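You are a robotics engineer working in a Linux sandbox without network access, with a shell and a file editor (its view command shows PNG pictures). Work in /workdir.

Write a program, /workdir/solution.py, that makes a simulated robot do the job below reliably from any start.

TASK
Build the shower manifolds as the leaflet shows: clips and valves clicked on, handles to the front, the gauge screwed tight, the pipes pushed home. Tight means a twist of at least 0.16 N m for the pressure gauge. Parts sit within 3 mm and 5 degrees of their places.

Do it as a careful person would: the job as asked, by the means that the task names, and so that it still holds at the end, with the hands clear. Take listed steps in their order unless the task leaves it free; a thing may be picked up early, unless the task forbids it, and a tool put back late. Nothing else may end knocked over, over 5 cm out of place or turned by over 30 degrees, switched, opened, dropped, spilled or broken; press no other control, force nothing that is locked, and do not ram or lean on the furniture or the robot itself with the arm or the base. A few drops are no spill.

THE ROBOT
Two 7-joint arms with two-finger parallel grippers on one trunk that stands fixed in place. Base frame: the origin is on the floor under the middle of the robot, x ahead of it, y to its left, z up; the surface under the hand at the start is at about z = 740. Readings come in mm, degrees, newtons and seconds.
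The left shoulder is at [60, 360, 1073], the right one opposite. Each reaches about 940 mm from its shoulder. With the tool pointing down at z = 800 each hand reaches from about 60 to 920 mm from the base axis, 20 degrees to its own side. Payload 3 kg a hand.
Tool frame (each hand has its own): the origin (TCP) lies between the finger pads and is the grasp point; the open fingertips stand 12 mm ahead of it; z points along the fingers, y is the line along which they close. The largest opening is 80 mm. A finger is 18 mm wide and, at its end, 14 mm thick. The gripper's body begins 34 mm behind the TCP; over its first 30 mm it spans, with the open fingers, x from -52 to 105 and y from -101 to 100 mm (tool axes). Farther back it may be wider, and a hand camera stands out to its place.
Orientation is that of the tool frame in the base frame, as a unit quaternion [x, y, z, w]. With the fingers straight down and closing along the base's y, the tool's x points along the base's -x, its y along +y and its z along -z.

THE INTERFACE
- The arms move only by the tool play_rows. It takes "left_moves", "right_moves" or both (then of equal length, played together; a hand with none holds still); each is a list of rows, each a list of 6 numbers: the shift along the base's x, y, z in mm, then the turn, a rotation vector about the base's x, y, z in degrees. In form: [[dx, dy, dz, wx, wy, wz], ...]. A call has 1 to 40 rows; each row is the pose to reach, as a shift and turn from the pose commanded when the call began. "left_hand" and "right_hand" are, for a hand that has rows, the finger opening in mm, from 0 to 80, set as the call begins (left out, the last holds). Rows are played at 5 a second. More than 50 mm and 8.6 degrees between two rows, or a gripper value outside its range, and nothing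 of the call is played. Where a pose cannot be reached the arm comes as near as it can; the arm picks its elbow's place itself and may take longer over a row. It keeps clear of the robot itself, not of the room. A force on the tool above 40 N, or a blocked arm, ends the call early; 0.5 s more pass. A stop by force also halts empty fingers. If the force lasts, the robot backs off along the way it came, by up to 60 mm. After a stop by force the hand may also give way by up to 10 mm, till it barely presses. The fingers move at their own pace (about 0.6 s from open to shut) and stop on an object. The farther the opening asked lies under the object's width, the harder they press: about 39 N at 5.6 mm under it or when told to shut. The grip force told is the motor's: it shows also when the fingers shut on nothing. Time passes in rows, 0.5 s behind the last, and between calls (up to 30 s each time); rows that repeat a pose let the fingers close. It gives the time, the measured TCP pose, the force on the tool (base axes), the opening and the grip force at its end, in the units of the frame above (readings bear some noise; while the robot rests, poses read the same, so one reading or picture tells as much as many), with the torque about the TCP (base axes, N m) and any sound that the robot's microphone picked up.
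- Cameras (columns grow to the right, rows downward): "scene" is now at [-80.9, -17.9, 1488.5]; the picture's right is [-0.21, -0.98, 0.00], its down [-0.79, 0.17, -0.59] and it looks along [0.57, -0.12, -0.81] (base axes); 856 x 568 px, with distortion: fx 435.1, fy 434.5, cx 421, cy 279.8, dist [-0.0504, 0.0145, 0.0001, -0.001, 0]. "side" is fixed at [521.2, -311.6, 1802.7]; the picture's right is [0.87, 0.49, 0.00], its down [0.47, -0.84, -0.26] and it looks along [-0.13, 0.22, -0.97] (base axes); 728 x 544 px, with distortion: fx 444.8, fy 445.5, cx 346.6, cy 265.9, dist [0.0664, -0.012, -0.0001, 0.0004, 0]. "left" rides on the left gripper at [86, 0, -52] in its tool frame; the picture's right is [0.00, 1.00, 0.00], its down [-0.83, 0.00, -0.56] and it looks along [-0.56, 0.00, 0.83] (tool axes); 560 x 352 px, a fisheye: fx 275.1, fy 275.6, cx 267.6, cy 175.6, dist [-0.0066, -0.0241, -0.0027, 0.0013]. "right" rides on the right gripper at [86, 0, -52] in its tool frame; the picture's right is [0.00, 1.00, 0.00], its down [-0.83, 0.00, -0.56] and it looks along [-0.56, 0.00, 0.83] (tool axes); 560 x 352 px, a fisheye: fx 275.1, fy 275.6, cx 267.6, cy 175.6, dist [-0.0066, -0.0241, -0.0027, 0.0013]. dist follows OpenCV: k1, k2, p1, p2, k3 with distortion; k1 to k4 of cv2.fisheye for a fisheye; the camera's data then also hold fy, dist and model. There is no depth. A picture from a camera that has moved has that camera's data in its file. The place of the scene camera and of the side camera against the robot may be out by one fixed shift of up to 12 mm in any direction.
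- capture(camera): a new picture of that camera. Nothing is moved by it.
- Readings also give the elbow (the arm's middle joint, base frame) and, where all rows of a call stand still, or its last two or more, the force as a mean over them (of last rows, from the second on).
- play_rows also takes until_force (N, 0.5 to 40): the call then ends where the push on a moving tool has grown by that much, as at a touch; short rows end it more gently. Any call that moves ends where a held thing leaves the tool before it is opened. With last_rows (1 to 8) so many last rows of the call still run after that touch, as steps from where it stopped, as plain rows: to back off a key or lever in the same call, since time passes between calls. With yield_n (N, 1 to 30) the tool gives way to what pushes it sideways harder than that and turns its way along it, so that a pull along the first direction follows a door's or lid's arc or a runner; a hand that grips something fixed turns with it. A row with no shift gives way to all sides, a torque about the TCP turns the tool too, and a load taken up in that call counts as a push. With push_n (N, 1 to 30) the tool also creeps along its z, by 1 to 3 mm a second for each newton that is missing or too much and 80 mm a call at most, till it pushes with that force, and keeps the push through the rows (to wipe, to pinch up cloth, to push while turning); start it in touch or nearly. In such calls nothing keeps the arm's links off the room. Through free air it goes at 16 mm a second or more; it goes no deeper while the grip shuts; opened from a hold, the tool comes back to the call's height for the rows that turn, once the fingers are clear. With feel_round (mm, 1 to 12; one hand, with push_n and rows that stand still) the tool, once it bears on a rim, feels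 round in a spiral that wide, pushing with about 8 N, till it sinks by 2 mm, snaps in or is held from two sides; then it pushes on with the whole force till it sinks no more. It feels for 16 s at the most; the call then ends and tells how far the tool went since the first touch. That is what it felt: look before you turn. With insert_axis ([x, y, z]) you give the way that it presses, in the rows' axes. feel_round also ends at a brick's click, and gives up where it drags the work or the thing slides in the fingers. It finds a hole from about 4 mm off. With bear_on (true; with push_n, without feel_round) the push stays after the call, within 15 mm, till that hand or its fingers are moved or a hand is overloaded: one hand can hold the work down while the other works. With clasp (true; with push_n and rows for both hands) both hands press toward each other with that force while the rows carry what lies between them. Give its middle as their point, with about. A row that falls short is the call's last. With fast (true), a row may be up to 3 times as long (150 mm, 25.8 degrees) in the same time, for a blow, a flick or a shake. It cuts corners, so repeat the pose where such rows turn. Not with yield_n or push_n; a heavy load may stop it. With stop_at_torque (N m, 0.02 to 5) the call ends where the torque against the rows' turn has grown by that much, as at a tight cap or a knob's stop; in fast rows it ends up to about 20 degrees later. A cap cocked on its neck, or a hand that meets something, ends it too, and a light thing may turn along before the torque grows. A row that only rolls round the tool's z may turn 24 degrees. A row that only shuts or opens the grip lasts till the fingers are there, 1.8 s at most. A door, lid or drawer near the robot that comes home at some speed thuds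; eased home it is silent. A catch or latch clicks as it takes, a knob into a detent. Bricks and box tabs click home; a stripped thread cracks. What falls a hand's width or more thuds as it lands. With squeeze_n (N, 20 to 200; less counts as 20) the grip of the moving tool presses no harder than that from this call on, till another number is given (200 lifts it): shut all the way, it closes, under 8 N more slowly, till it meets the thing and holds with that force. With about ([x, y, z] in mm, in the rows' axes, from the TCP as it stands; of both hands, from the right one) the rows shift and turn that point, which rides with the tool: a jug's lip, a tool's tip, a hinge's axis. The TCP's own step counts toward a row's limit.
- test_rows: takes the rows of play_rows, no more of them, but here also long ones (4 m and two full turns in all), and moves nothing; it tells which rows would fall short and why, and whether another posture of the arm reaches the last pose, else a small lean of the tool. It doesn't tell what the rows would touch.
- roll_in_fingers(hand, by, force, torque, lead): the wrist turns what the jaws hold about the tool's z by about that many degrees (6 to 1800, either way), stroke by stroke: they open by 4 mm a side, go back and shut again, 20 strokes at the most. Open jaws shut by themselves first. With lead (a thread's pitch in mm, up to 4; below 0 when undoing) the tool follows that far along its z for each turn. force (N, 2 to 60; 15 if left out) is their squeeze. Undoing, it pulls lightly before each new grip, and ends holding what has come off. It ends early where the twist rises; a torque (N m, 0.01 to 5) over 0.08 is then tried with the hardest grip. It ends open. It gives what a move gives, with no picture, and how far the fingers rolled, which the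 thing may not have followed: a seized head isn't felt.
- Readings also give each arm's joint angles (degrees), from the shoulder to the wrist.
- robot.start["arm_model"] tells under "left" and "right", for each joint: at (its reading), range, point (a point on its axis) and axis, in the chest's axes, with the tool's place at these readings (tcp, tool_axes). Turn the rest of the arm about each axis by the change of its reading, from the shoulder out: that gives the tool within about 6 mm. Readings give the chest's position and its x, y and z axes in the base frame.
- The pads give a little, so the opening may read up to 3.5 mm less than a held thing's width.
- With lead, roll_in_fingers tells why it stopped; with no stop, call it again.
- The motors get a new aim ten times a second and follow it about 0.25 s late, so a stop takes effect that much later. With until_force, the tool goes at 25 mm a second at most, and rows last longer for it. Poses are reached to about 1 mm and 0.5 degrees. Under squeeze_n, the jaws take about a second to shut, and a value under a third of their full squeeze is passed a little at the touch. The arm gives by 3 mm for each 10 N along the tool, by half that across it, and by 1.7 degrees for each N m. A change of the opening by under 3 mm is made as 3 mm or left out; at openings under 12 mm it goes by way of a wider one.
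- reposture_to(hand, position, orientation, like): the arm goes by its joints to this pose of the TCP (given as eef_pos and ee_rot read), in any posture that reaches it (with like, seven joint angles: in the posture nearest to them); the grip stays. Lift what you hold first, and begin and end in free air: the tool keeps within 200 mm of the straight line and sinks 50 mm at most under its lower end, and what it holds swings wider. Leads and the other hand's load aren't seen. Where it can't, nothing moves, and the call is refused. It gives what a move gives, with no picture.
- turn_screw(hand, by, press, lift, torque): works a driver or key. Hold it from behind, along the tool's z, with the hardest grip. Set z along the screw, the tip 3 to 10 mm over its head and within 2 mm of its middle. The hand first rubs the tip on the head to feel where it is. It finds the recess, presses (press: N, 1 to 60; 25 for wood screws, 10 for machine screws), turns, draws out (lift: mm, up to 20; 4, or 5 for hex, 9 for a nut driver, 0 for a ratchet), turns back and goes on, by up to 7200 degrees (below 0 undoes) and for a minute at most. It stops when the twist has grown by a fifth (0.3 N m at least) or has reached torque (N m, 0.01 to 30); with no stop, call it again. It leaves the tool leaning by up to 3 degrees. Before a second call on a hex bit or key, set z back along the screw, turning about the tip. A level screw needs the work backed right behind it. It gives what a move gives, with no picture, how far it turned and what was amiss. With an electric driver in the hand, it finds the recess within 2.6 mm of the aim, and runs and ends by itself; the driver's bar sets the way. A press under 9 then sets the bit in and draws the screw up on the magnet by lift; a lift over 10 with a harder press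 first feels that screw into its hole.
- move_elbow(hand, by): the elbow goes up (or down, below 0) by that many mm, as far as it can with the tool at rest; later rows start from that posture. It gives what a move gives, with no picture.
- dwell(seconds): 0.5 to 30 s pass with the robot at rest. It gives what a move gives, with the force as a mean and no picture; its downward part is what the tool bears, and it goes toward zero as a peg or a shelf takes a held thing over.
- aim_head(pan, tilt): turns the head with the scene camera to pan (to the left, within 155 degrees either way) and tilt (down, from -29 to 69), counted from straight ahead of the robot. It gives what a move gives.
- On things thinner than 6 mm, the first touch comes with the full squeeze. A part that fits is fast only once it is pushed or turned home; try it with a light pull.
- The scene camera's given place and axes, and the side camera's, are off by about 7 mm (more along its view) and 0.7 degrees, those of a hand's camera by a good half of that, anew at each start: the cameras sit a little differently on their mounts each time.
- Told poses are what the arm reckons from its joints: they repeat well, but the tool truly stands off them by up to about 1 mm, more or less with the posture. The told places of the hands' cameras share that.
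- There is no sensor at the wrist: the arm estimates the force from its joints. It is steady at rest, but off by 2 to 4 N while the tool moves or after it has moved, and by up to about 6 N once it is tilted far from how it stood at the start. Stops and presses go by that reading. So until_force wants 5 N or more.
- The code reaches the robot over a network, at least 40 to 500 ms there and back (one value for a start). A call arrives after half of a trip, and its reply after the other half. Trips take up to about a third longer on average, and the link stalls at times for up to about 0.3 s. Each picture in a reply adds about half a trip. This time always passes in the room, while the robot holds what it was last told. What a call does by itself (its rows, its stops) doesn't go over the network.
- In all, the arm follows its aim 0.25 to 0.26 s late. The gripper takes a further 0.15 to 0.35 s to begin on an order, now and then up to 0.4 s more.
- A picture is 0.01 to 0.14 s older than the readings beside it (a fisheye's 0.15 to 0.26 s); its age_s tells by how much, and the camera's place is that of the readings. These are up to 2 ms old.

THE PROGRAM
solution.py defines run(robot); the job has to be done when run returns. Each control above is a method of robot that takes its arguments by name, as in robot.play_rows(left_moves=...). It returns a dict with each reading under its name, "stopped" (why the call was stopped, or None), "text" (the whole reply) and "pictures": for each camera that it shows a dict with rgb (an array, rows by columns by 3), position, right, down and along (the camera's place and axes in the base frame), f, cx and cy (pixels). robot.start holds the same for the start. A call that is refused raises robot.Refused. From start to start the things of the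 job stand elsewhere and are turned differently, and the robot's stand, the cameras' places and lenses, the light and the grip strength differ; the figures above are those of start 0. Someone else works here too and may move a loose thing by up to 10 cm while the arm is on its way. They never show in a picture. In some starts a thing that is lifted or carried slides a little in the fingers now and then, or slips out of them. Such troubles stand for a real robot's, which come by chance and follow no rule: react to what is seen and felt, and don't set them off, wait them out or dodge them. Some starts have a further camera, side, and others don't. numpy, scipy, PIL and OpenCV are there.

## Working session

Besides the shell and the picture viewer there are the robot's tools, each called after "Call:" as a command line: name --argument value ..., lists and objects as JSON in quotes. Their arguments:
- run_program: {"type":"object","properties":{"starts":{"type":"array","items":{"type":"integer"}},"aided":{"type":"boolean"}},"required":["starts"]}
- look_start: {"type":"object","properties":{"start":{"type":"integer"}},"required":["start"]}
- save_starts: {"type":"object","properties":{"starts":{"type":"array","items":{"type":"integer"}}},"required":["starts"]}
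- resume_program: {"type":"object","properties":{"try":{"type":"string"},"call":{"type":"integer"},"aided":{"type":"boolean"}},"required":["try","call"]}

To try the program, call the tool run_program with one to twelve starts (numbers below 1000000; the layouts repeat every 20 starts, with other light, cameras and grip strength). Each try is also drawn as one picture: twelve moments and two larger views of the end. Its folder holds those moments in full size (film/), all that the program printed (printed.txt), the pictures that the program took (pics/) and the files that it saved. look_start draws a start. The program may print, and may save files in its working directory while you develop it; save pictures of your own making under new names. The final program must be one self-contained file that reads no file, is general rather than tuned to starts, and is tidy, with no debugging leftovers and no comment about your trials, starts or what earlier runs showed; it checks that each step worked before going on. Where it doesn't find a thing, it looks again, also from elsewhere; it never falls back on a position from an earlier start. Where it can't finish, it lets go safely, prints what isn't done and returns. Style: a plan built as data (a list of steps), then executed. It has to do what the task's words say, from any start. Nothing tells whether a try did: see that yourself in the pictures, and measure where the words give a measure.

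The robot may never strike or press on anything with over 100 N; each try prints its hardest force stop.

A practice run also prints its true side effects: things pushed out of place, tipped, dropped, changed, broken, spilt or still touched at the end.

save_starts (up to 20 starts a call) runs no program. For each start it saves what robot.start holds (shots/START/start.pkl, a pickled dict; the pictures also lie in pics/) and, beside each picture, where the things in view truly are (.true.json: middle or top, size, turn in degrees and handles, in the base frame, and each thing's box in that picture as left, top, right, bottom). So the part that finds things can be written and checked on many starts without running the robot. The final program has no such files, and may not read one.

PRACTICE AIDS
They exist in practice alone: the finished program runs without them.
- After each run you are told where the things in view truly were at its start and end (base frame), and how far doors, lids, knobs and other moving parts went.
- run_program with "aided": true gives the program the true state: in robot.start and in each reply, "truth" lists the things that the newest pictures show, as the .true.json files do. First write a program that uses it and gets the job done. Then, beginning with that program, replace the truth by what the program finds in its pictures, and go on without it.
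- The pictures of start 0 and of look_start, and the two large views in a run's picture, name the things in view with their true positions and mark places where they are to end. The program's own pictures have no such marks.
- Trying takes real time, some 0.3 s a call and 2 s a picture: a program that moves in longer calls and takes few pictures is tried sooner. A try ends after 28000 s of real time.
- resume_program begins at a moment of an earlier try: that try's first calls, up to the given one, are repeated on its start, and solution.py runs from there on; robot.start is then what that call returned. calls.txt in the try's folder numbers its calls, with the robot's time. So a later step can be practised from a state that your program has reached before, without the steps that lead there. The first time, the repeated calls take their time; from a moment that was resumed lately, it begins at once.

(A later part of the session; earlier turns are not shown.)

```bash
cd /workdir; ls; wc -l src/*; cat dev/mk.sh dev/final.sh
```

```text
__pycache__
dev
pics
runs
shots
solution.py
src
start0
v
   209 src/a_geom.py
   108 src/b_models.py
   185 src/c_vision.py
   225 src/d_arm.py
   301 src/e_find.py
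   108 src/f_bench.py
   123 src/g_move.py
   106 src/h_survey.py
   278 src/i_hold.py
   206 src/j_handle.py
   272 src/k_mount.py
    59 src/z_plan.py
  2180 total
#!/bin/bash
# mk.sh [experiment|-] [run checkpoint]: dev build;  STOP='step name' ends before that step
cd /workdir
{ cat src/[a-y]_*.py; cat dev/hooks.py; cat src/z_*.py; if [ -n "$1" ] && [ "$1" != "-" ]; then cat dev/$1.py; fi
if [ -n "$STOP" ]; then echo "_STOP='$STOP'"; fi
if [ -n "$2" ]; then echo "_RESUME='$(base64 -w0 runs/$2/ck_$3.bin)'"; grep "checkpoint $3 " runs/$2/log.txt >&2; fi; } > solution.py
python3 -m py_compile solution.py && wc -l solution.py
#!/bin/bash
cd /workdir
cat src/*.py | grep -v '#DEV' > solution.py
python3 -m py_compile solution.py && wc -l solution.py
grep -nE '\blog\(|note_|dev_|truth' solution.py | grep -v 'np\.log'
python3 - <<'P'
import ast,re,collections
s=open('/workdir/solution.py').read(); t=ast.parse(s)
words=collections.Counter(re.findall(r'[A-Za-z_]\w*',s))
defs=set()
for n in ast.walk(t):
    if isinstance(n,(ast.FunctionDef,ast.ClassDef)): defs.add(n.name)
    if isinstance(n,ast.Name) and isinstance(n.ctx,ast.Store): defs.add(n.id)
print('once:',sorted(d for d in defs if words[d]==1))
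st={n.attr for n in ast.walk(t) if isinstance(n,ast.Attribute) and isinstance(n.ctx,ast.Store)}
ld={n.attr for n in ast.walk(t) if isinstance(n,ast.Attribute) and isinstance(n.ctx,ast.Load)}
print('attrs never read:',st-ld)
for f in ast.walk(t):
    if isinstance(f,ast.FunctionDef):
        S={n.id for n in ast.walk(f) if isinstance(n,ast.Name) and isinstance(n.ctx,ast.Store)}|{a.arg for a in f.args.args}
        L={n.id for n in ast.walk(f) if isinstance(n,ast.Name) and isinstance(n.ctx,ast.Load)}
        u={x for x in S-L if not x.startswith('_') and x!='self'}
        if u: print('unused in',f.name,u)
print('long:',[(i+1,len(l)) for i,l in enumerate(s.split('\n')) if len(l)>130])
P
```

```bash
cd /workdir; cat src/a_geom.py src/b_models.py
```

```text
"""Builds the shower manifolds: finds the parts with the hands' cameras and mounts them in the leaflet's order."""

from collections import Counter, namedtuple

import cv2
import numpy as np
from scipy import ndimage
from scipy.spatial import cKDTree
from scipy.spatial.transform import Rotation

# ---------------------------------------------------------------- poses

EX, EY, EZ = np.eye(3)
DOWN = np.diag([-1.0, 1.0, -1.0])


def vec(*values):
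    return np.array(values, float)


def unit(v):
    return v / (np.linalg.norm(v, axis=-1, keepdims=True) + 1e-12)


def turn(rotvec):
    """Rotation matrix of a rotation vector in degrees."""
    return cv2.Rodrigues(np.radians(np.asarray(rotvec, float)))[0]


def rotvec(R):
    return Rotation.from_matrix(R).as_rotvec(degrees=True)


def angle(u, v):
    return float(np.degrees(np.arccos(np.clip(unit(u) @ unit(v), -1, 1))))


def heading(v):
    return float(np.degrees(np.arctan2(v[1], v[0])))


def wrap(a, period=360.0):
    return (a + period / 2) % period - period / 2


class Pose:
    """A rigid placement: a local point p lies at R p + t."""

    def __init__(self, t=(0, 0, 0), R=None):
        self.t = np.array(t, float)
        self.R = np.eye(3) if R is None else np.array(R, float)

    def __matmul__(self, other):
        return Pose(self(other.t), self.R @ other.R)

    def __call__(self, points):
        return np.asarray(points, float) @ self.R.T + self.t

    def inv(self):
        return Pose(-self.t @ self.R, self.R.T)

    def shifted(self, d):
        return Pose(self.t + d, self.R)

    def nudged(self, x):
        """Shifted by x[:3] and turned by x[3:6] about its own origin, in the outer axes."""
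        return Pose(self.t + x[:3], turn(x[3:6]) @ self.R)

    def gap(self, other):
        """Distance in mm and angle in degrees to another pose."""
        return float(np.linalg.norm(self.t - other.t)), float(np.linalg.norm(rotvec(self.R @ other.R.T)))


def level(t, yaw):
    return Pose(t, turn(yaw * EZ))


# ---------------------------------------------------------------- shapes

CORNERS = vec(*[(x, y, z) for x in (-1, 1) for y in (-1, 1) for z in (-1, 1)])
RIMS = vec(*[(np.cos(a), np.sin(a), z) for a in np.radians(range(0, 360, 30)) for z in (-1, 1)])


class Solid:
    """A box, or a cylinder along its own z, with half sizes and a colour."""

    def __init__(self, is_round, colour, pose, half):
        self.round, self.colour, self.pose, self.half = is_round, colour, pose, np.array(half, float)

    def at(self, pose):
        return Solid(self.round, self.colour, pose @ self.pose, self.half)

    def corners(self):
        return self.pose((RIMS if self.round else CORNERS) * self.half)

    def hit(self, origin, rays):
        """Distance along each ray to the solid, inf where it misses."""
        o = (origin - self.pose.t) @ self.pose.R / self.half
        d = rays @ self.pose.R / self.half
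        d = np.where(np.abs(d) < 1e-9, 1e-9, d)
        a, b = (-1 - o) / d, (1 - o) / d
        near, far = np.minimum(a, b), np.maximum(a, b)
        if self.round:
            qa = d[:, 0] ** 2 + d[:, 1] ** 2
            qb = d[:, :2] @ o[:2]
            disc = qb * qb - qa * (o[:2] @ o[:2] - 1)
            root = np.sqrt(np.maximum(disc, 0))
            near = np.where(disc > 0, np.maximum((-qb - root) / qa, near[:, 2]), np.inf)
            far = np.minimum((-qb + root) / qa, far[:, 2])
        else:
            near, far = near.max(1), far.min(1)
        return np.where((near <= far) & (near > 0), near, np.inf)

    def distance(self, points):
        """Signed distance of points from the surface."""
        q = np.abs((points - self.pose.t) @ self.pose.R)
        if self.round:
            q = np.stack([np.hypot(q[..., 0], q[..., 1]), q[..., 2]], -1) - self.half[1:]
        else:
            q = q - self.half
        return np.linalg.norm(np.maximum(q, 0), axis=-1) + np.minimum(q.max(-1), 0)

    def normals(self, points):
        """The outward normals at points on a box."""
        q = (points - self.pose.t) @ self.pose.R / self.half
        return (np.sign(q) * (np.abs(q) == np.abs(q).max(1, keepdims=True))) @ self.pose.R.T

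    def edges(self, eye, step):
        """Points (in units of the half sizes) and tangents of the lines that may show from eye."""
        def spread(half):
            n = int(np.clip(round(2 * half / step), 1, 40))
            return (np.arange(n) + 0.5) * 2 / n - 1

        points, tangents = [], []
        if self.round:
            a = np.pi * spread(np.pi * self.half[0])
            for z in (-1, 1):
                points.append(np.stack([np.cos(a), np.sin(a), 0 * a + z], 1))
                tangents.append(np.stack([-np.sin(a), np.cos(a), 0 * a], 1))
            e = (eye - self.pose.t) @ self.pose.R
            ratio = self.half[0] / (np.hypot(e[0], e[1]) + 1e-9)
            z = spread(self.half[2])
            for side in (-1, 1) if ratio < 0.9 else ():
                b = np.arctan2(e[1], e[0]) + side * np.arccos(ratio)
                points.append(np.stack([0 * z + np.cos(b), 0 * z + np.sin(b), z], 1))
                tangents.append(np.tile(EZ, (len(z), 1)))
        else:
            for k in range(3):
                s = spread(self.half[k])
                for u, v in ((-1, -1), (-1, 1), (1, -1), (1, 1)):
                    points.append(np.roll(np.stack([s, 0 * s + u, 0 * s + v], 1), k, 1))
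                    tangents.append(np.tile(np.eye(3)[k], (len(s), 1)))
        return np.vstack(points), np.vstack(tangents) @ self.pose.R.T


def box(colour, xs, ys, zs):
    lo, hi = np.sort([xs, ys, zs], 1).T
    return Solid(False, colour, Pose((lo + hi) / 2), (hi - lo) / 2)


def rod(colour, radius, span, axis=2, at=(0, 0, 0)):
    direction = np.eye(3)[axis]
    pose = Pose(vec(*at) + direction * np.mean(span), np.roll(np.eye(3), 2 - axis, 1))
    return Solid(True, colour, pose, (radius, radius, abs(span[1] - span[0]) / 2))


def placed(solids, pose):
    return [s.at(pose) for s in solids]


def cast(solids, origin, rays):
    """For each ray the distance to the nearest solid and its index (-1: none)."""
    depth, index = np.full(len(rays), np.inf), np.full(len(rays), -1)
    for i, s in enumerate(solids):
        to = s.pose.t - origin
        reach = to @ to - s.half @ s.half
        pick = np.flatnonzero(rays @ to > np.sqrt(reach)) if reach > 0 else np.arange(len(rays))
        if len(pick):
            d = s.hit(origin, rays[pick])
            nearer = d < depth[pick]
            depth[pick[nearer]], index[pick[nearer]] = d[nearer], i
    return depth, index


def surface_points(solids, step=5.0):
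    """Points spread over the edges and faces of the solids."""
    points = []
    for s in solids:
        axes = [np.linspace(-1, 1, int(2 * h / step) + 2) for h in s.half]
        u = np.stack(np.meshgrid(*axes, indexing="ij"), -1).reshape(-1, 3)
        u = u[np.abs(u).max(1) == 1]
        if s.round:
            u[:, :2] *= (np.abs(u[:, :2]).max(1) / (np.linalg.norm(u[:, :2], axis=1) + 1e-9))[:, None]
        points.append(s.pose(u * s.half))
    return np.vstack(points)


def clearance(points, solids, far=60.0):
    """The least distance from the points to the solids, or far if it is more."""
    lo, hi = points.min(0), points.max(0)
    for s in solids:
        extent = np.abs(s.pose.R) @ s.half
        if (np.maximum(lo - s.pose.t, s.pose.t - hi) - extent).max() < far:
            near = points[(np.abs(points - s.pose.t) < extent + max(far, 0)).all(1)]
            if len(near):
                far = min(far, float(s.distance(near).min()))
    return far


# ---------------------------------------------------------------- the things

ROW_X = {"red": 55.0, "blue": -55.0}
CRADLE_Y = (92.0, -92.0)
SEAT_Z = 14.0
BAR = 24.0
PITCH = 55.0
PORT_Z = 28.0
STUB_TOP = 48.0
BOARD = 6.0
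TRAY = vec(165, 115)
TRAY_HEIGHT = 12.0
RAIL = 8.0


def plate_solids():
    """Origin in the middle of the top face, x from the cold row to the hot row."""
    cradle = [box("black", (-12.65, 12.65), (-8.05, 8.05), (0, 13.75))]
    for a in (-1, 1):
        cradle.append(box("black", (a * 12.65, a * 20.4), (-8.05, 8.05), (0, 37)))
        cradle += [box("black", (a * 20.4, a * 26), (b * 8.6, b * 12.4), (0, 28.5)) for b in (-1, 1)]
    solids = [box("grey", (-109.7, 109.7), (-169.8, 169.8), (-0.5, 0)),
              box("unseen", (-109.6, 109.6), (-169.7, 169.7), (-BOARD, -0.5))]
    for colour, x in ROW_X.items():
        solids.append(box(colour, (x - 30.1, x + 30.1), (124.9, 165.4), (0, 0.05)))
        for y in CRADLE_Y:
            solids += placed(cradle, Pose((x, y, 0)))
    return solids


def manifold_solids(colour):
    """Origin under the middle port, x from the coloured inlet to the closed end."""
    axis = (0, 0, BAR / 2)
    solids = [box("brass", (-104.5, 104.5), (-11.7, 11.7), (0.3, BAR - 0.3)), rod(colour, 10.9, (-157.7, -118), 0, axis),
              rod("unseen", 14.6, (-118, -104.5), 0, axis), rod("unseen", 14.6, (104.5, 117), 0, axis)]
    for x in (-PITCH / 2, PITCH / 2):
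        solids.append(box(colour, (x - 9.2, x + 9.2), (-12, 12), (0, BAR)))
    for x in (-PITCH, 0, PITCH):
        solids.append(rod("brass", 11, (BAR - 0.3, PORT_Z), 2, (x, 0, 0)))
        stud = colour == "red" and x > 0
        solids.append(rod("brass", 5, (PORT_Z, 40), 2, (x, 0, 0)) if stud
                      else rod("copper", 7.3, (PORT_Z, STUB_TOP - 0.4), 2, (x, 0, 0)))
    return solids


def clip_solids(_colour):
    """Origin between the feet, x along the bridge."""
    legs = [box("pale", (s * 21.2, s * 25.9), (-7.3, 7.3), (0.3, 23.8)) for s in (-1, 1)]
    return legs + [box("pale", (-25.3, 25.3), (-7.3, 7.3), (23.8, 29.7))]


def gauge_solids(colour):
    """Origin under the nut."""
    return [rod(colour, 24.8, (26, 45.8)), rod("white", 22.1, (45, 45.85)), rod("brass", 10.5, (0, 26))]


def valve_solids(colour, waist=31.0):
    """Origin in the lower mouth, the handle toward -x. The brass waist lies a little nearer to the lower end."""
    return [rod(colour, 12.75, (0.1, waist - 11)), rod(colour, 12.75, (waist + 11, 63.9)),
            rod("brass", 11.4, (waist - 11, waist + 11)), rod("brass", 3, (-18, -10), 0, (0, 0, waist)),
            box(colour, (-27, -17), (-4.25, 4.25), (waist - 16.2, waist + 16.2))]


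END_FOR_END = Pose((0, 0, 64), turn(180 * EX))


def pipe_solids(colour):
    """Origin in the lower mouth."""
    return [rod(colour, 7.75, (0, 90)), rod("hole", 5.3, (-0.05, 1)), rod("hole", 5.3, (89, 90.05))]


SOLIDS = {"manifold": manifold_solids, "clip": clip_solids, "gauge": gauge_solids,
          "valve": valve_solids, "pipe": pipe_solids}
POINTS = {kind: surface_points(solids("red"), 3.5) for kind, solids in SOLIDS.items()}
PLATE = plate_solids()
PLATE_POINTS = surface_points([s for s in PLATE if s.colour == "black"], 3.0)

# ---------------------------------------------------------------- the hand

CAMERA = Pose((86, 0, -52), Rotation.from_matrix([[0, -0.8268, -0.5625], [1, 0, 0], [0, -0.5625, 0.8268]]).as_matrix())


def pad_solids(opening):
    """The finger ends as the hand's camera sees them."""
    solids = []
    for s in (-1, 1):
        def across(a, b):
            return s * (opening / 2 + a), s * (opening / 2 + b)

        solids += [box("black", (-10.1, 9), across(0.6, 8.9), (-5.6, 8.6)),
                   box("white", (-10.1, 9), across(8.9, 13.8), (-5.6, 8.6)),
                   box("unseen", (-10, 8), across(-1, 1.5), (-6, 11)),
                   box("unseen", (-10, 10), across(10.5, 30), (-40, -7))]
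    return solids


def hand_solids(opening, pad=0.0):
    """Fingers (the first four), body, camera and wrist, as room that the hand takes up."""
    solids = []
    for s in (-1, 1):
        o = opening / 2
        solids += [box("hand", (-9.5 - pad, 9.5 + pad), (s * (o - pad), s * (o + 14 + pad)), (-9 - pad, 11.5)),
                   box("hand", (-10.5, 10.5), (s * (o + 6), s * (o + 26)), (-34, -9))]
    return solids + [box("hand", (-22, 22), (-101, 101), (-100, -34)), box("hand", (-53, -22), (-20, 20), (-92, -46)),
                     box("hand", (68, 106), (-17, 17), (-72, -34)), box("hand", (22, 75), (-7, 7), (-92, -58)),
                     rod("hand", 52, (-260, -100))]
```

```bash
cd /workdir; cat src/c_vision.py src/d_arm.py
```

```text
# ---------------------------------------------------------------- pictures

class View:
    """A picture with its camera's pose (x right, y down, z along)."""

    def __init__(self, picture, mount=None):
        self.picture = picture
        self.rgb = np.asarray(picture["rgb"], np.float32)
        self.fisheye = picture.get("model") == "fisheye"
        self.focal = vec(picture["f"], picture.get("fy", picture["f"]))
        self.centre = vec(picture["cx"], picture["cy"])
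        self.k = np.concatenate([np.asarray(picture.get("dist", []), float), np.zeros(5)])
        axes = np.array([picture["right"], picture["down"], picture["along"]], float).T
        self.told = Pose(picture["position"], Rotation.from_matrix(axes).as_matrix())
        self.pose = self.told if mount is None else self.told @ mount
        self.tool, self.blockers, self.maps = None, [], {}

    def _bend(self, s):
        k = self.k
        if self.fisheye:
            return 1 + s * (k[0] + s * (k[1] + s * (k[2] + s * k[3])))
        return 1 + s * (k[0] + s * (k[1] + s * k[4]))

    def project(self, points, pose=None):
        c = (pose or self.pose).inv()(points)
        r = np.hypot(c[..., 0], c[..., 1]) + 1e-9
        a = np.minimum(np.arctan2(r, c[..., 2]), 1.35 if self.fisheye else 1.0)
        a = a if self.fisheye else np.tan(a)
        return self.centre + self.focal * c[..., :2] * (a * self._bend(a * a) / r)[..., None]

    def rays(self, pixels):
        q = (np.asarray(pixels, float) - self.centre) / self.focal
        r = np.linalg.norm(q, axis=-1) + 1e-9
        a = r
        for _ in range(8):
            a = r / self._bend(np.minimum(a * a, 2.0))
        a = a if self.fisheye else np.arctan(a)
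        return np.concatenate([q * (np.sin(a) / r)[..., None], np.cos(a)[..., None]], -1) @ self.pose.R.T

    def inside(self, pixels, margin=4):
        size = vec(self.rgb.shape[1], self.rgb.shape[0])
        ok = ((pixels > margin) & (pixels < size - 1 - margin)).all(-1)
        if self.fisheye:
            ok &= np.linalg.norm((pixels - self.centre) / self.focal, axis=-1) < 0.93
        return ok

    def sample(self, pixels, image=None):
        image = self.rgb if image is None else image
        flat = np.asarray(pixels, np.float32).reshape(-1, 2)
        grid = np.resize(flat, (len(flat) // 1000 + 1, 1000, 2))
        out = cv2.remap(image, grid, None, cv2.INTER_LINEAR, borderMode=cv2.BORDER_REPLICATE)
        return out.reshape((-1,) + image.shape[2:])[:len(flat)].reshape(pixels.shape[:-1] + image.shape[2:])


def likeness(colour, rgb):
    """Grows by about one from the usual surroundings to a thing of this colour."""
    r, g, b = rgb[..., 0], rgb[..., 1], rgb[..., 2]
    if colour == "red":
        return np.clip(((r - g - np.maximum(g - b, 0)) / (r + g + 12) - 0.12) / 0.2, 0, 1)
    if colour == "blue":
        return np.clip((b - r) / (b + r + 12), -0.05, 0.32) / 0.16
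    if colour == "copper":
        return (r - g) / (r + g + 12) / 0.13
    if colour == "brass":
        return (r + g - 2 * b) / (r + g + 2 * b + 24) / 0.25
    if colour in ("white", "grey"):
        return np.log(b + 10) / 0.4
    return -np.log(r + g + b + 30) / 0.45


def shade(rgb):
    """Brightness and warmth, in units of what tells a pale face from its surroundings."""
    return np.log(rgb + 15) @ np.float32([[1.33, 5], [1.33, 0], [1.33, -5]])


def contrast(inner, inside, outside):
    """How clearly pairs of samples show borders of these colours, from 0 to 1. A pale face may be lighter or darker."""
    step = np.zeros(inside.shape[:-1])
    for colour in set(inner):
        a, b = inside[inner == colour], outside[inner == colour]
        if colour == "pale":
            step[inner == colour] = np.linalg.norm(shade(a) - shade(b), axis=-1)
        else:
            step[inner == colour] = likeness(colour, a) - likeness(colour, b)
    return np.clip(step, 0, 1)


RANK = {"hole": 9, "red": 8, "blue": 8, "black": 7, "pale": 6, "white": 6, "copper": 5, "grey": 3, "brass": 2}
# Points on borders: the solid, the place on it and in the room, the pixel, the outward normal, the colour inside.
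Borders = namedtuple("Borders", "index u points pixels normal inner")


def outline(view, solids, others, pose, step=3.5):
    """The borders of the solids' colours and pale faces that show to a camera at the pose."""
    parts = []
    for i, s in enumerate(solids):
        if s.colour in RANK:
            u, tangent = s.edges(pose.t, step * np.linalg.norm(s.pose.t - pose.t) / view.focal[0])
            parts.append((np.full(len(u), i), u, s.pose(u * s.half), tangent))
    index, u, points, tangent = (np.concatenate(column) for column in zip(*parts))
    pixels = view.project(points, pose)
    along = view.project(points + 0.2 * tangent, pose) - pixels
    normal = unit(along)[:, ::-1] * vec(1, -1)
    offsets = vec(-2.2, -0.25, 0.25, 2.2)
    rays = view.rays(pixels[:, None] + offsets[:, None] * normal[:, None]) @ view.pose.R @ pose.R.T
    everything = solids + others
    depth, hit = (a.reshape(-1, 4) for a in cast(everything, pose.t, rays.reshape(-1, 3)))
    colours = np.array([s.colour for s in everything] + [""])[hit]
    rank = np.array([RANK.get(s.colour, 0.0) for s in everything] + [0.0])[hit]
    for i in np.unique(hit[colours == "pale"]):
        faces = everything[i].normals(pose.t + rays[hit == i] * depth[hit == i][:, None])
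        rank[hit == i] += (faces @ vec(0.05, 0.11, 0.5)).round(3)
    same = (colours[:, :-1] == colours[:, 1:]) & (rank[:, :-1] == rank[:, 1:])
    flip = rank[:, 2] > rank[:, 1]
    normal[flip] *= -1
    inner = np.where(flip, colours[:, 2], colours[:, 1])
    distance = np.linalg.norm(points - pose.t, axis=1)
    keep = view.inside(pixels) & ~same[:, 1] & (colours != "unseen").all(1)
    keep &= np.where(inner == "pale", np.where(flip, same[:, 2], same[:, 0]), same[:, 0] & same[:, 2])
    keep &= ((hit[:, 1] == index) | (hit[:, 2] == index)) & (depth[:, 1:3].min(1) > distance - 4)
    keep &= ~((hit >= len(solids)) & (depth < distance[:, None] - 4)).any(1)
    inner = np.where((inner == "white") & (colours == "grey").any(1), "pale", inner)
    return Borders(*(column[keep] for column in (index, u, points, pixels, normal, inner)))


def find_borders(view, pixels, normal, inner, span):
    """How far along each normal the border truly lies, and how clearly it shows."""
    t = np.arange(-span - 2.5, span + 2.51, 0.5)
    line = pixels[:, None] + t[:, None] * normal[:, None]
    side = normal[:, None, ::-1] * vec(1, -1)
    profile = (view.sample(line - side) + view.sample(line) + view.sample(line + side)) / 3
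    step = contrast(inner, profile[:, 2:-8], profile[:, 8:-2])
    slope = np.linalg.norm(profile[:, 4:-6] - profile[:, 6:-4], axis=2)
    best = np.argmax(step * np.sqrt(slope) * np.exp(-0.5 * (t[5:-5] / span) ** 2), 1)
    rows = np.arange(len(pixels))
    window = profile[rows[:, None], best[:, None] + np.arange(11)]
    change = window[:, :3].mean(1) - window[:, -3:].mean(1)
    fall = np.maximum(((window[:, :-1] - window[:, 1:]) * unit(change)[:, None]).sum(2), 0)
    fall = np.maximum(fall - 0.3 * fall.max(1, keepdims=True), 0)
    offset = t[5:-5][best] + fall @ (np.arange(10) * 0.5 - 2.25) / (fall.sum(1) + 1e-6)
    return offset, np.clip(step[rows, best] * 2 - 0.3, 0, 1) * np.clip(np.linalg.norm(change, axis=1) / 25, 0, 1)


def fit(model, sigma, views, others=(), spans=(8, 5, 3, 2, 2), bloom=0.0, start=None):
    """Fits parameters x (near zero, by sigma) so that the borders of model(x) meet those in the views.

    model(x) gives for each view the camera's pose and the solids; bloom is by how many pixels blur may swell or shrink them.
    Returns x, the share of the borders that were met, and their number.
    """
    sigma = np.asarray(sigma, float)
    free = np.flatnonzero(sigma > 0)
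    x, share, count = np.zeros(len(sigma)) if start is None else np.array(start), 0.0, 0
    for span in spans:
        marks = []
        for view, (pose, solids) in zip(views, model(x)):
            index, u, points, pixels, normal, inner = outline(view, solids, list(others) + view.blockers, pose)
            offset, weight = find_borders(view, pixels, normal, inner, span) if len(u) else (u[:, 0], u[:, 0])
            slack = np.maximum(1.1, 0.55 * view.focal[0] / np.linalg.norm(points - pose.t, axis=1))
            marks.append((index, u, pixels + offset[:, None] * normal, normal, weight, slack))
        weight, slack = (np.concatenate([mark[k] for mark in marks]) for k in (4, 5))
        if len(weight) < 8:
            return x, 0.0, 0

        def misses(y):
            out = []
            for view, (pose, solids), (index, u, target, normal, *_) in zip(views, model(y), marks):
                axes = np.array([s.pose.R * s.half for s in solids])[index]
                points = np.einsum("nij,nj->ni", axes, u) + np.array([s.pose.t for s in solids])[index]
                out.append(((view.project(points, pose) - target) * normal).sum(1))
            return np.concatenate(out)

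        first = misses(x)
        J = np.stack([(misses(x + 0.02 * np.eye(len(x))[k]) - first) / 0.02 for k in free], 1)
        J, firmness = np.column_stack([J, np.ones(len(J))]), np.append(sigma[free], bloom + 1e-3) ** -2
        r = first
        for scale in np.geomspace(span, max(0.6, span / 5), 6):
            w = weight / (1 + (r / scale) ** 2) ** 2 / 1.08
            H = J.T @ (J * w[:, None]) + np.diag(firmness)
            dx = -np.linalg.solve(H, J.T @ (w * first) + np.append(x[free], 0) * firmness)
            r = first + J @ dx
        x[free] += dx[:-1]
        share, count = float(np.mean((np.abs(r) < slack) & (weight > 0.25))), len(r)
    return x, share, count


# ---------------------------------------------------------------- the arms

class Trouble(Exception):
    """A step went wrong in a way that another attempt may mend."""


class Lost(Trouble):
    """A part is not where it should be."""

    def __init__(self, message, where):
        super().__init__(message)
        self.where = where


class Kinematics:
    """The arm's joints, to tell which poses it reaches and in what posture."""

    def __init__(self, start, side):
        model = start["arm_model"][side]
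        chest = Pose(start["chest position"], np.array(start["chest axes"]).T)
        self.at, self.range = np.array(model["at"]), np.array(model["range"])
        self.range[2] = (-28, 28)
        self.points, self.axes = chest(model["point"]), unit(np.array(model["axis"]) @ chest.R.T)
        self.tool = chest @ Pose(model["tcp"], Rotation.from_matrix(np.array(model["tool_axes"]).T).as_matrix())
        self.shoulder = self.points[0]
        tool, points, _ = self.forward(vec(0, 0, 0, 168, 0, 90, 0))
        wrist = tool.inv()(points[5])
        self.folded, self.wrist = np.linalg.norm(points[5] - self.shoulder), (np.hypot(*wrist[:2]), -wrist[2])

    def forward(self, q):
        """The tool's pose, and each joint's point and axis."""
        chain, points, axes = Pose(), [], []
        for point, axis, change in zip(self.points, self.axes, q - self.at):
            points.append(chain(point))
            axes.append(chain.R @ axis)
            R = turn(axis * change)
            chain = chain @ Pose(point - R @ point, R)
        return chain @ self.tool, np.array(points), np.array(axes)

    def eased(self, pose):
        """The pose, leaning as far as it takes to keep the wrist from coming nearer to the shoulder than the elbow folds."""
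        out = unit((pose.t - self.shoulder) * vec(1, 1, 0))
        for lean in range(40):
            R = turn(lean * np.cross(EZ, out)) @ pose.R
            z = R[:, 2]
            wrist = pose.t - self.wrist[0] * unit(out - (out @ z) * z) - self.wrist[1] * z
            if np.linalg.norm(wrist - self.shoulder) >= self.folded or z[2] > -0.5:
                break
        return Pose(pose.t, R)

    def solve(self, pose, margin=4.0):
        """Joint angles with the elbow up and away from all limits, or None."""
        lo, hi = self.range[:, 0] + margin, self.range[:, 1] - margin
        wrist = pose((0, 0, -200)) - self.shoulder
        q = vec(heading(wrist) * self.axes[0][2], 5, 0, 115, 0, 60, 0)
        tool, _, axes = self.forward(q)
        twist = wrap(heading(pose.R[:, 1]) - heading(tool.R[:, 1])) * axes[6][2]
        q[6] = wrap(twist - self.range[6].mean()) + self.range[6].mean()
        for _ in range(40):
            q = np.clip(q, lo, hi)
            tool, points, axes = self.forward(q)
            miss = np.concatenate([pose.t - tool.t, 4 * rotvec(pose.R @ tool.R.T)])
            if np.linalg.norm(miss) < 1:
                return q
            J = np.vstack([np.radians(np.cross(axes, tool.t - points).T), 4 * axes.T])
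            freedom = vec(1, 1, 0.15, 1, 1, 1, 1)
            for _ in range(2):
                step = freedom * (J.T @ np.linalg.solve((J * freedom) @ J.T + 0.02 * np.eye(6), miss))
                freedom[((q <= lo) & (step < 0)) | ((q >= hi) & (step > 0))] = 1e-4
            q = q + step * min(1.0, 20 / np.abs(step).max())
        return None


class Arm:
    """One arm. Poses are those of the tool as its own camera places it among the things."""

    def __init__(self, robot, side):
        self.robot, self.side = robot, side
        self.kin = Kinematics(robot.start, side)
        self.outward = 1.0 if side == "left" else -1.0
        self.mount, self.shift, self.bias = Pose(), np.zeros(3), np.zeros(3)
        self.part, self.hold, self.grip, self.doubt = None, None, None, 1.0
        self.looks, self.clicks, self.pops = 0, 0, 0
        self.read(robot.start)
        self.aim = self.reading

    def read(self, reply):
        def get(name):
            return np.array(reply[f"{self.side}_{name}"], float)

        self.reading = Pose(get("eef_pos"), Rotation.from_quat(get("ee_rot")).as_matrix())
        self.force, self.torque = get("force"), get("wrist_torque")  #DEV
        self.joints, self.opening, self.reply = get("joint angles"), float(get("opening")), reply
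        self.listen(reply)
        if self.part and self.opening < max(self.hold.width - 8, self.hold.width / 2):
            part, self.part, self.aim = self.part, None, self.reading
            note_move(self, "SLIP")  #DEV
            raise Lost(f"the {part} slipped out of the fingers", self.pose.t)

    def listen(self, reply):
        sounds = " ".join(line for line in reply["text"].splitlines() if line.startswith("heard"))
        self.clicks += "snap" in sounds or "click" in sounds
        self.pops += "pop" in sounds

    @property
    def pose(self):
        return self.reading.shifted(self.bias)

    @property
    def goal(self):
        return self.aim.shifted(self.bias)

    def path(self, poses, step, swing):
        """Poses at small steps on straight lines through the poses; a roll goes the way that the wrist allows."""
        def divided(start, d, w):
            n = int(np.ceil(max(np.linalg.norm(d) / step, np.linalg.norm(w) / swing, 1) - 1e-3))
            return [start.nudged(np.concatenate([d, w]) * i / n) for i in range(1, n + 1)]

        steps = poses[:1]
        for last, target in zip(poses, poses[1:]):
            w = rotvec(target.R @ last.R.T)
            joints = self.kin.solve(self.kin.eased(target)) if np.linalg.norm(w) > 100 else None
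            if joints is not None:
                roll = (w @ last.R[:, 2]) * (self.kin.forward(self.joints)[2][6] @ self.reading.R[:, 2])
                if abs(self.joints[6] + roll - joints[6]) > 200:
                    w = w - 360 * unit(w)
            for pose in map(self.kin.eased, divided(last, target.t - last.t, w)):
                steps += divided(steps[-1], pose.t - steps[-1].t, rotvec(pose.R @ steps[-1].R.T))
        return steps[1:]

    def rows(self, poses):
        """Rows for poses, with the turn carried on smoothly past half a circle."""
        rows, before = [], np.zeros(3)
        for p in poses:
            w = rotvec(p.R @ self.goal.R.T)
            before = min((w, w - 360 * unit(w)), key=lambda c: np.linalg.norm(c - before))
            rows.append([round(float(c), 3) for c in (*(p.t - self.goal.t), *before)])
        return rows

    def move(self, *targets, step=40.0, swing=8.0, rest=1, opening=None, **options):
        """Goes through the targets in straight lines. Returns why it stopped early, or None."""
        poses = self.path([self.goal, *(targets or [self.goal])], step, swing)
        poses += poses[-1:] * rest
        if opening is not None:
            options[f"{self.side}_hand"] = float(np.clip(opening, 0, 80))
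        while poses:
            batch, poses = poses[:40], poses[40:]
            self.read(self.robot.play_rows(**{f"{self.side}_moves": self.rows(batch)}, **options))
            self.aim = batch[-1].shifted(-self.bias)
            note_move(self, options)  #DEV
            off, turned = self.reading.gap(self.aim)
            if self.reply["stopped"] or {"push_n", "yield_n"} & set(options) or off > 3 or turned > 2.5:
                self.aim = self.reading
                return self.reply["stopped"] or (None if {"push_n", "yield_n"} & set(options) else "short")
        return None

    def withdraw(self, shift):
        """Moves away by the shift, also where a push was still on."""
        target = self.pose.shifted(shift)
        if self.move(target, step=20) and self.pose.gap(target)[0] > 6:
            self.move(target, step=20)

    def take(self, part, hold, doubt=1.0):
        """Shuts the fingers on the part; doubt scales how far it may sit from where the hold has it."""
        if self.move(opening=0, rest=0):
            self.move(opening=0, rest=0)
        if not hold.width - 5 < self.opening < hold.width + 3:
            self.move(opening=hold.opening, rest=0)
            raise Lost(f"the fingers missed the {part}", self.pose.t)
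        self.part, self.hold, self.grip, self.doubt = part, hold, hold.tool.inv(), doubt

    def release(self):
        self.part = None
        self.move(opening=self.hold.opening, rest=0)

    def can_follow(self, *targets):
        rows = self.rows(self.path([self.goal, *targets], 120, 25))
        if len(rows) > 40:
            return False
        reply = self.robot.test_rows(**{f"{self.side}_moves": rows})
        if "short" in reply["text"]: log("  test", self.side, reply["text"][:400])  #DEV
        return "short" not in reply["text"]

    def reposture(self, pose):
        """Goes to the pose by the joints, if it can into the posture with the elbow up."""
        joints, target = self.kin.solve(pose), pose.shifted(-self.bias)
        orientation = Rotation.from_matrix(target.R).as_quat().tolist()
        for posture in ([] if joints is None else [{"like": joints.tolist()}]) + [{}]:
            try:
                self.read(self.robot.reposture_to(hand=self.side, position=target.t.tolist(), orientation=orientation, **posture))
            except self.robot.Refused:
                log("  reposture refused", posture)  #DEV
                continue
            self.aim = self.reading
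            note_move(self, {"reposture": posture})  #DEV
            return
        raise Trouble(f"the {self.side} arm cannot change its posture")

    def look(self):
        """A picture from this hand's camera, taken while the tool is free."""
        reply = self.robot.capture(camera=self.side)
        self.listen(reply)
        self.truth = reply.get("truth")  #DEV
        picture = dict(reply["pictures"][self.side])
        picture["position"] = np.asarray(picture["position"]) + self.shift
        view = View(picture, self.mount)
        view.tool = view.told @ CAMERA.inv()
        view.blockers = placed(hand_solids(self.opening, 1.5)[:5], view.tool)
        self.looks += 1
        self.bias += (view.tool.t - self.reading.t - self.bias) / min(self.looks, 8)
        note_view(self, view)  #DEV
        self.aim = view.tool.shifted(-self.bias)
        return view

    def at_ease(self, pose):
        """The pose, moved toward or away from the shoulder to where the wrist can turn freely."""
        out = (pose.t - self.kin.shoulder) * vec(1, 1, 0)
        return pose.shifted(unit(out) * np.clip(np.linalg.norm(out), 430, 620) - out)

    def viewpoint(self, spot, distance, yaw, tilt):
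        """The tool pose at which the camera looks at the spot; tilt 34 looks straight down."""
        R = turn(yaw * EZ) @ turn(tilt * EY) @ DOWN
        return Pose(spot - R @ CAMERA((0, 0, distance)), R)
```

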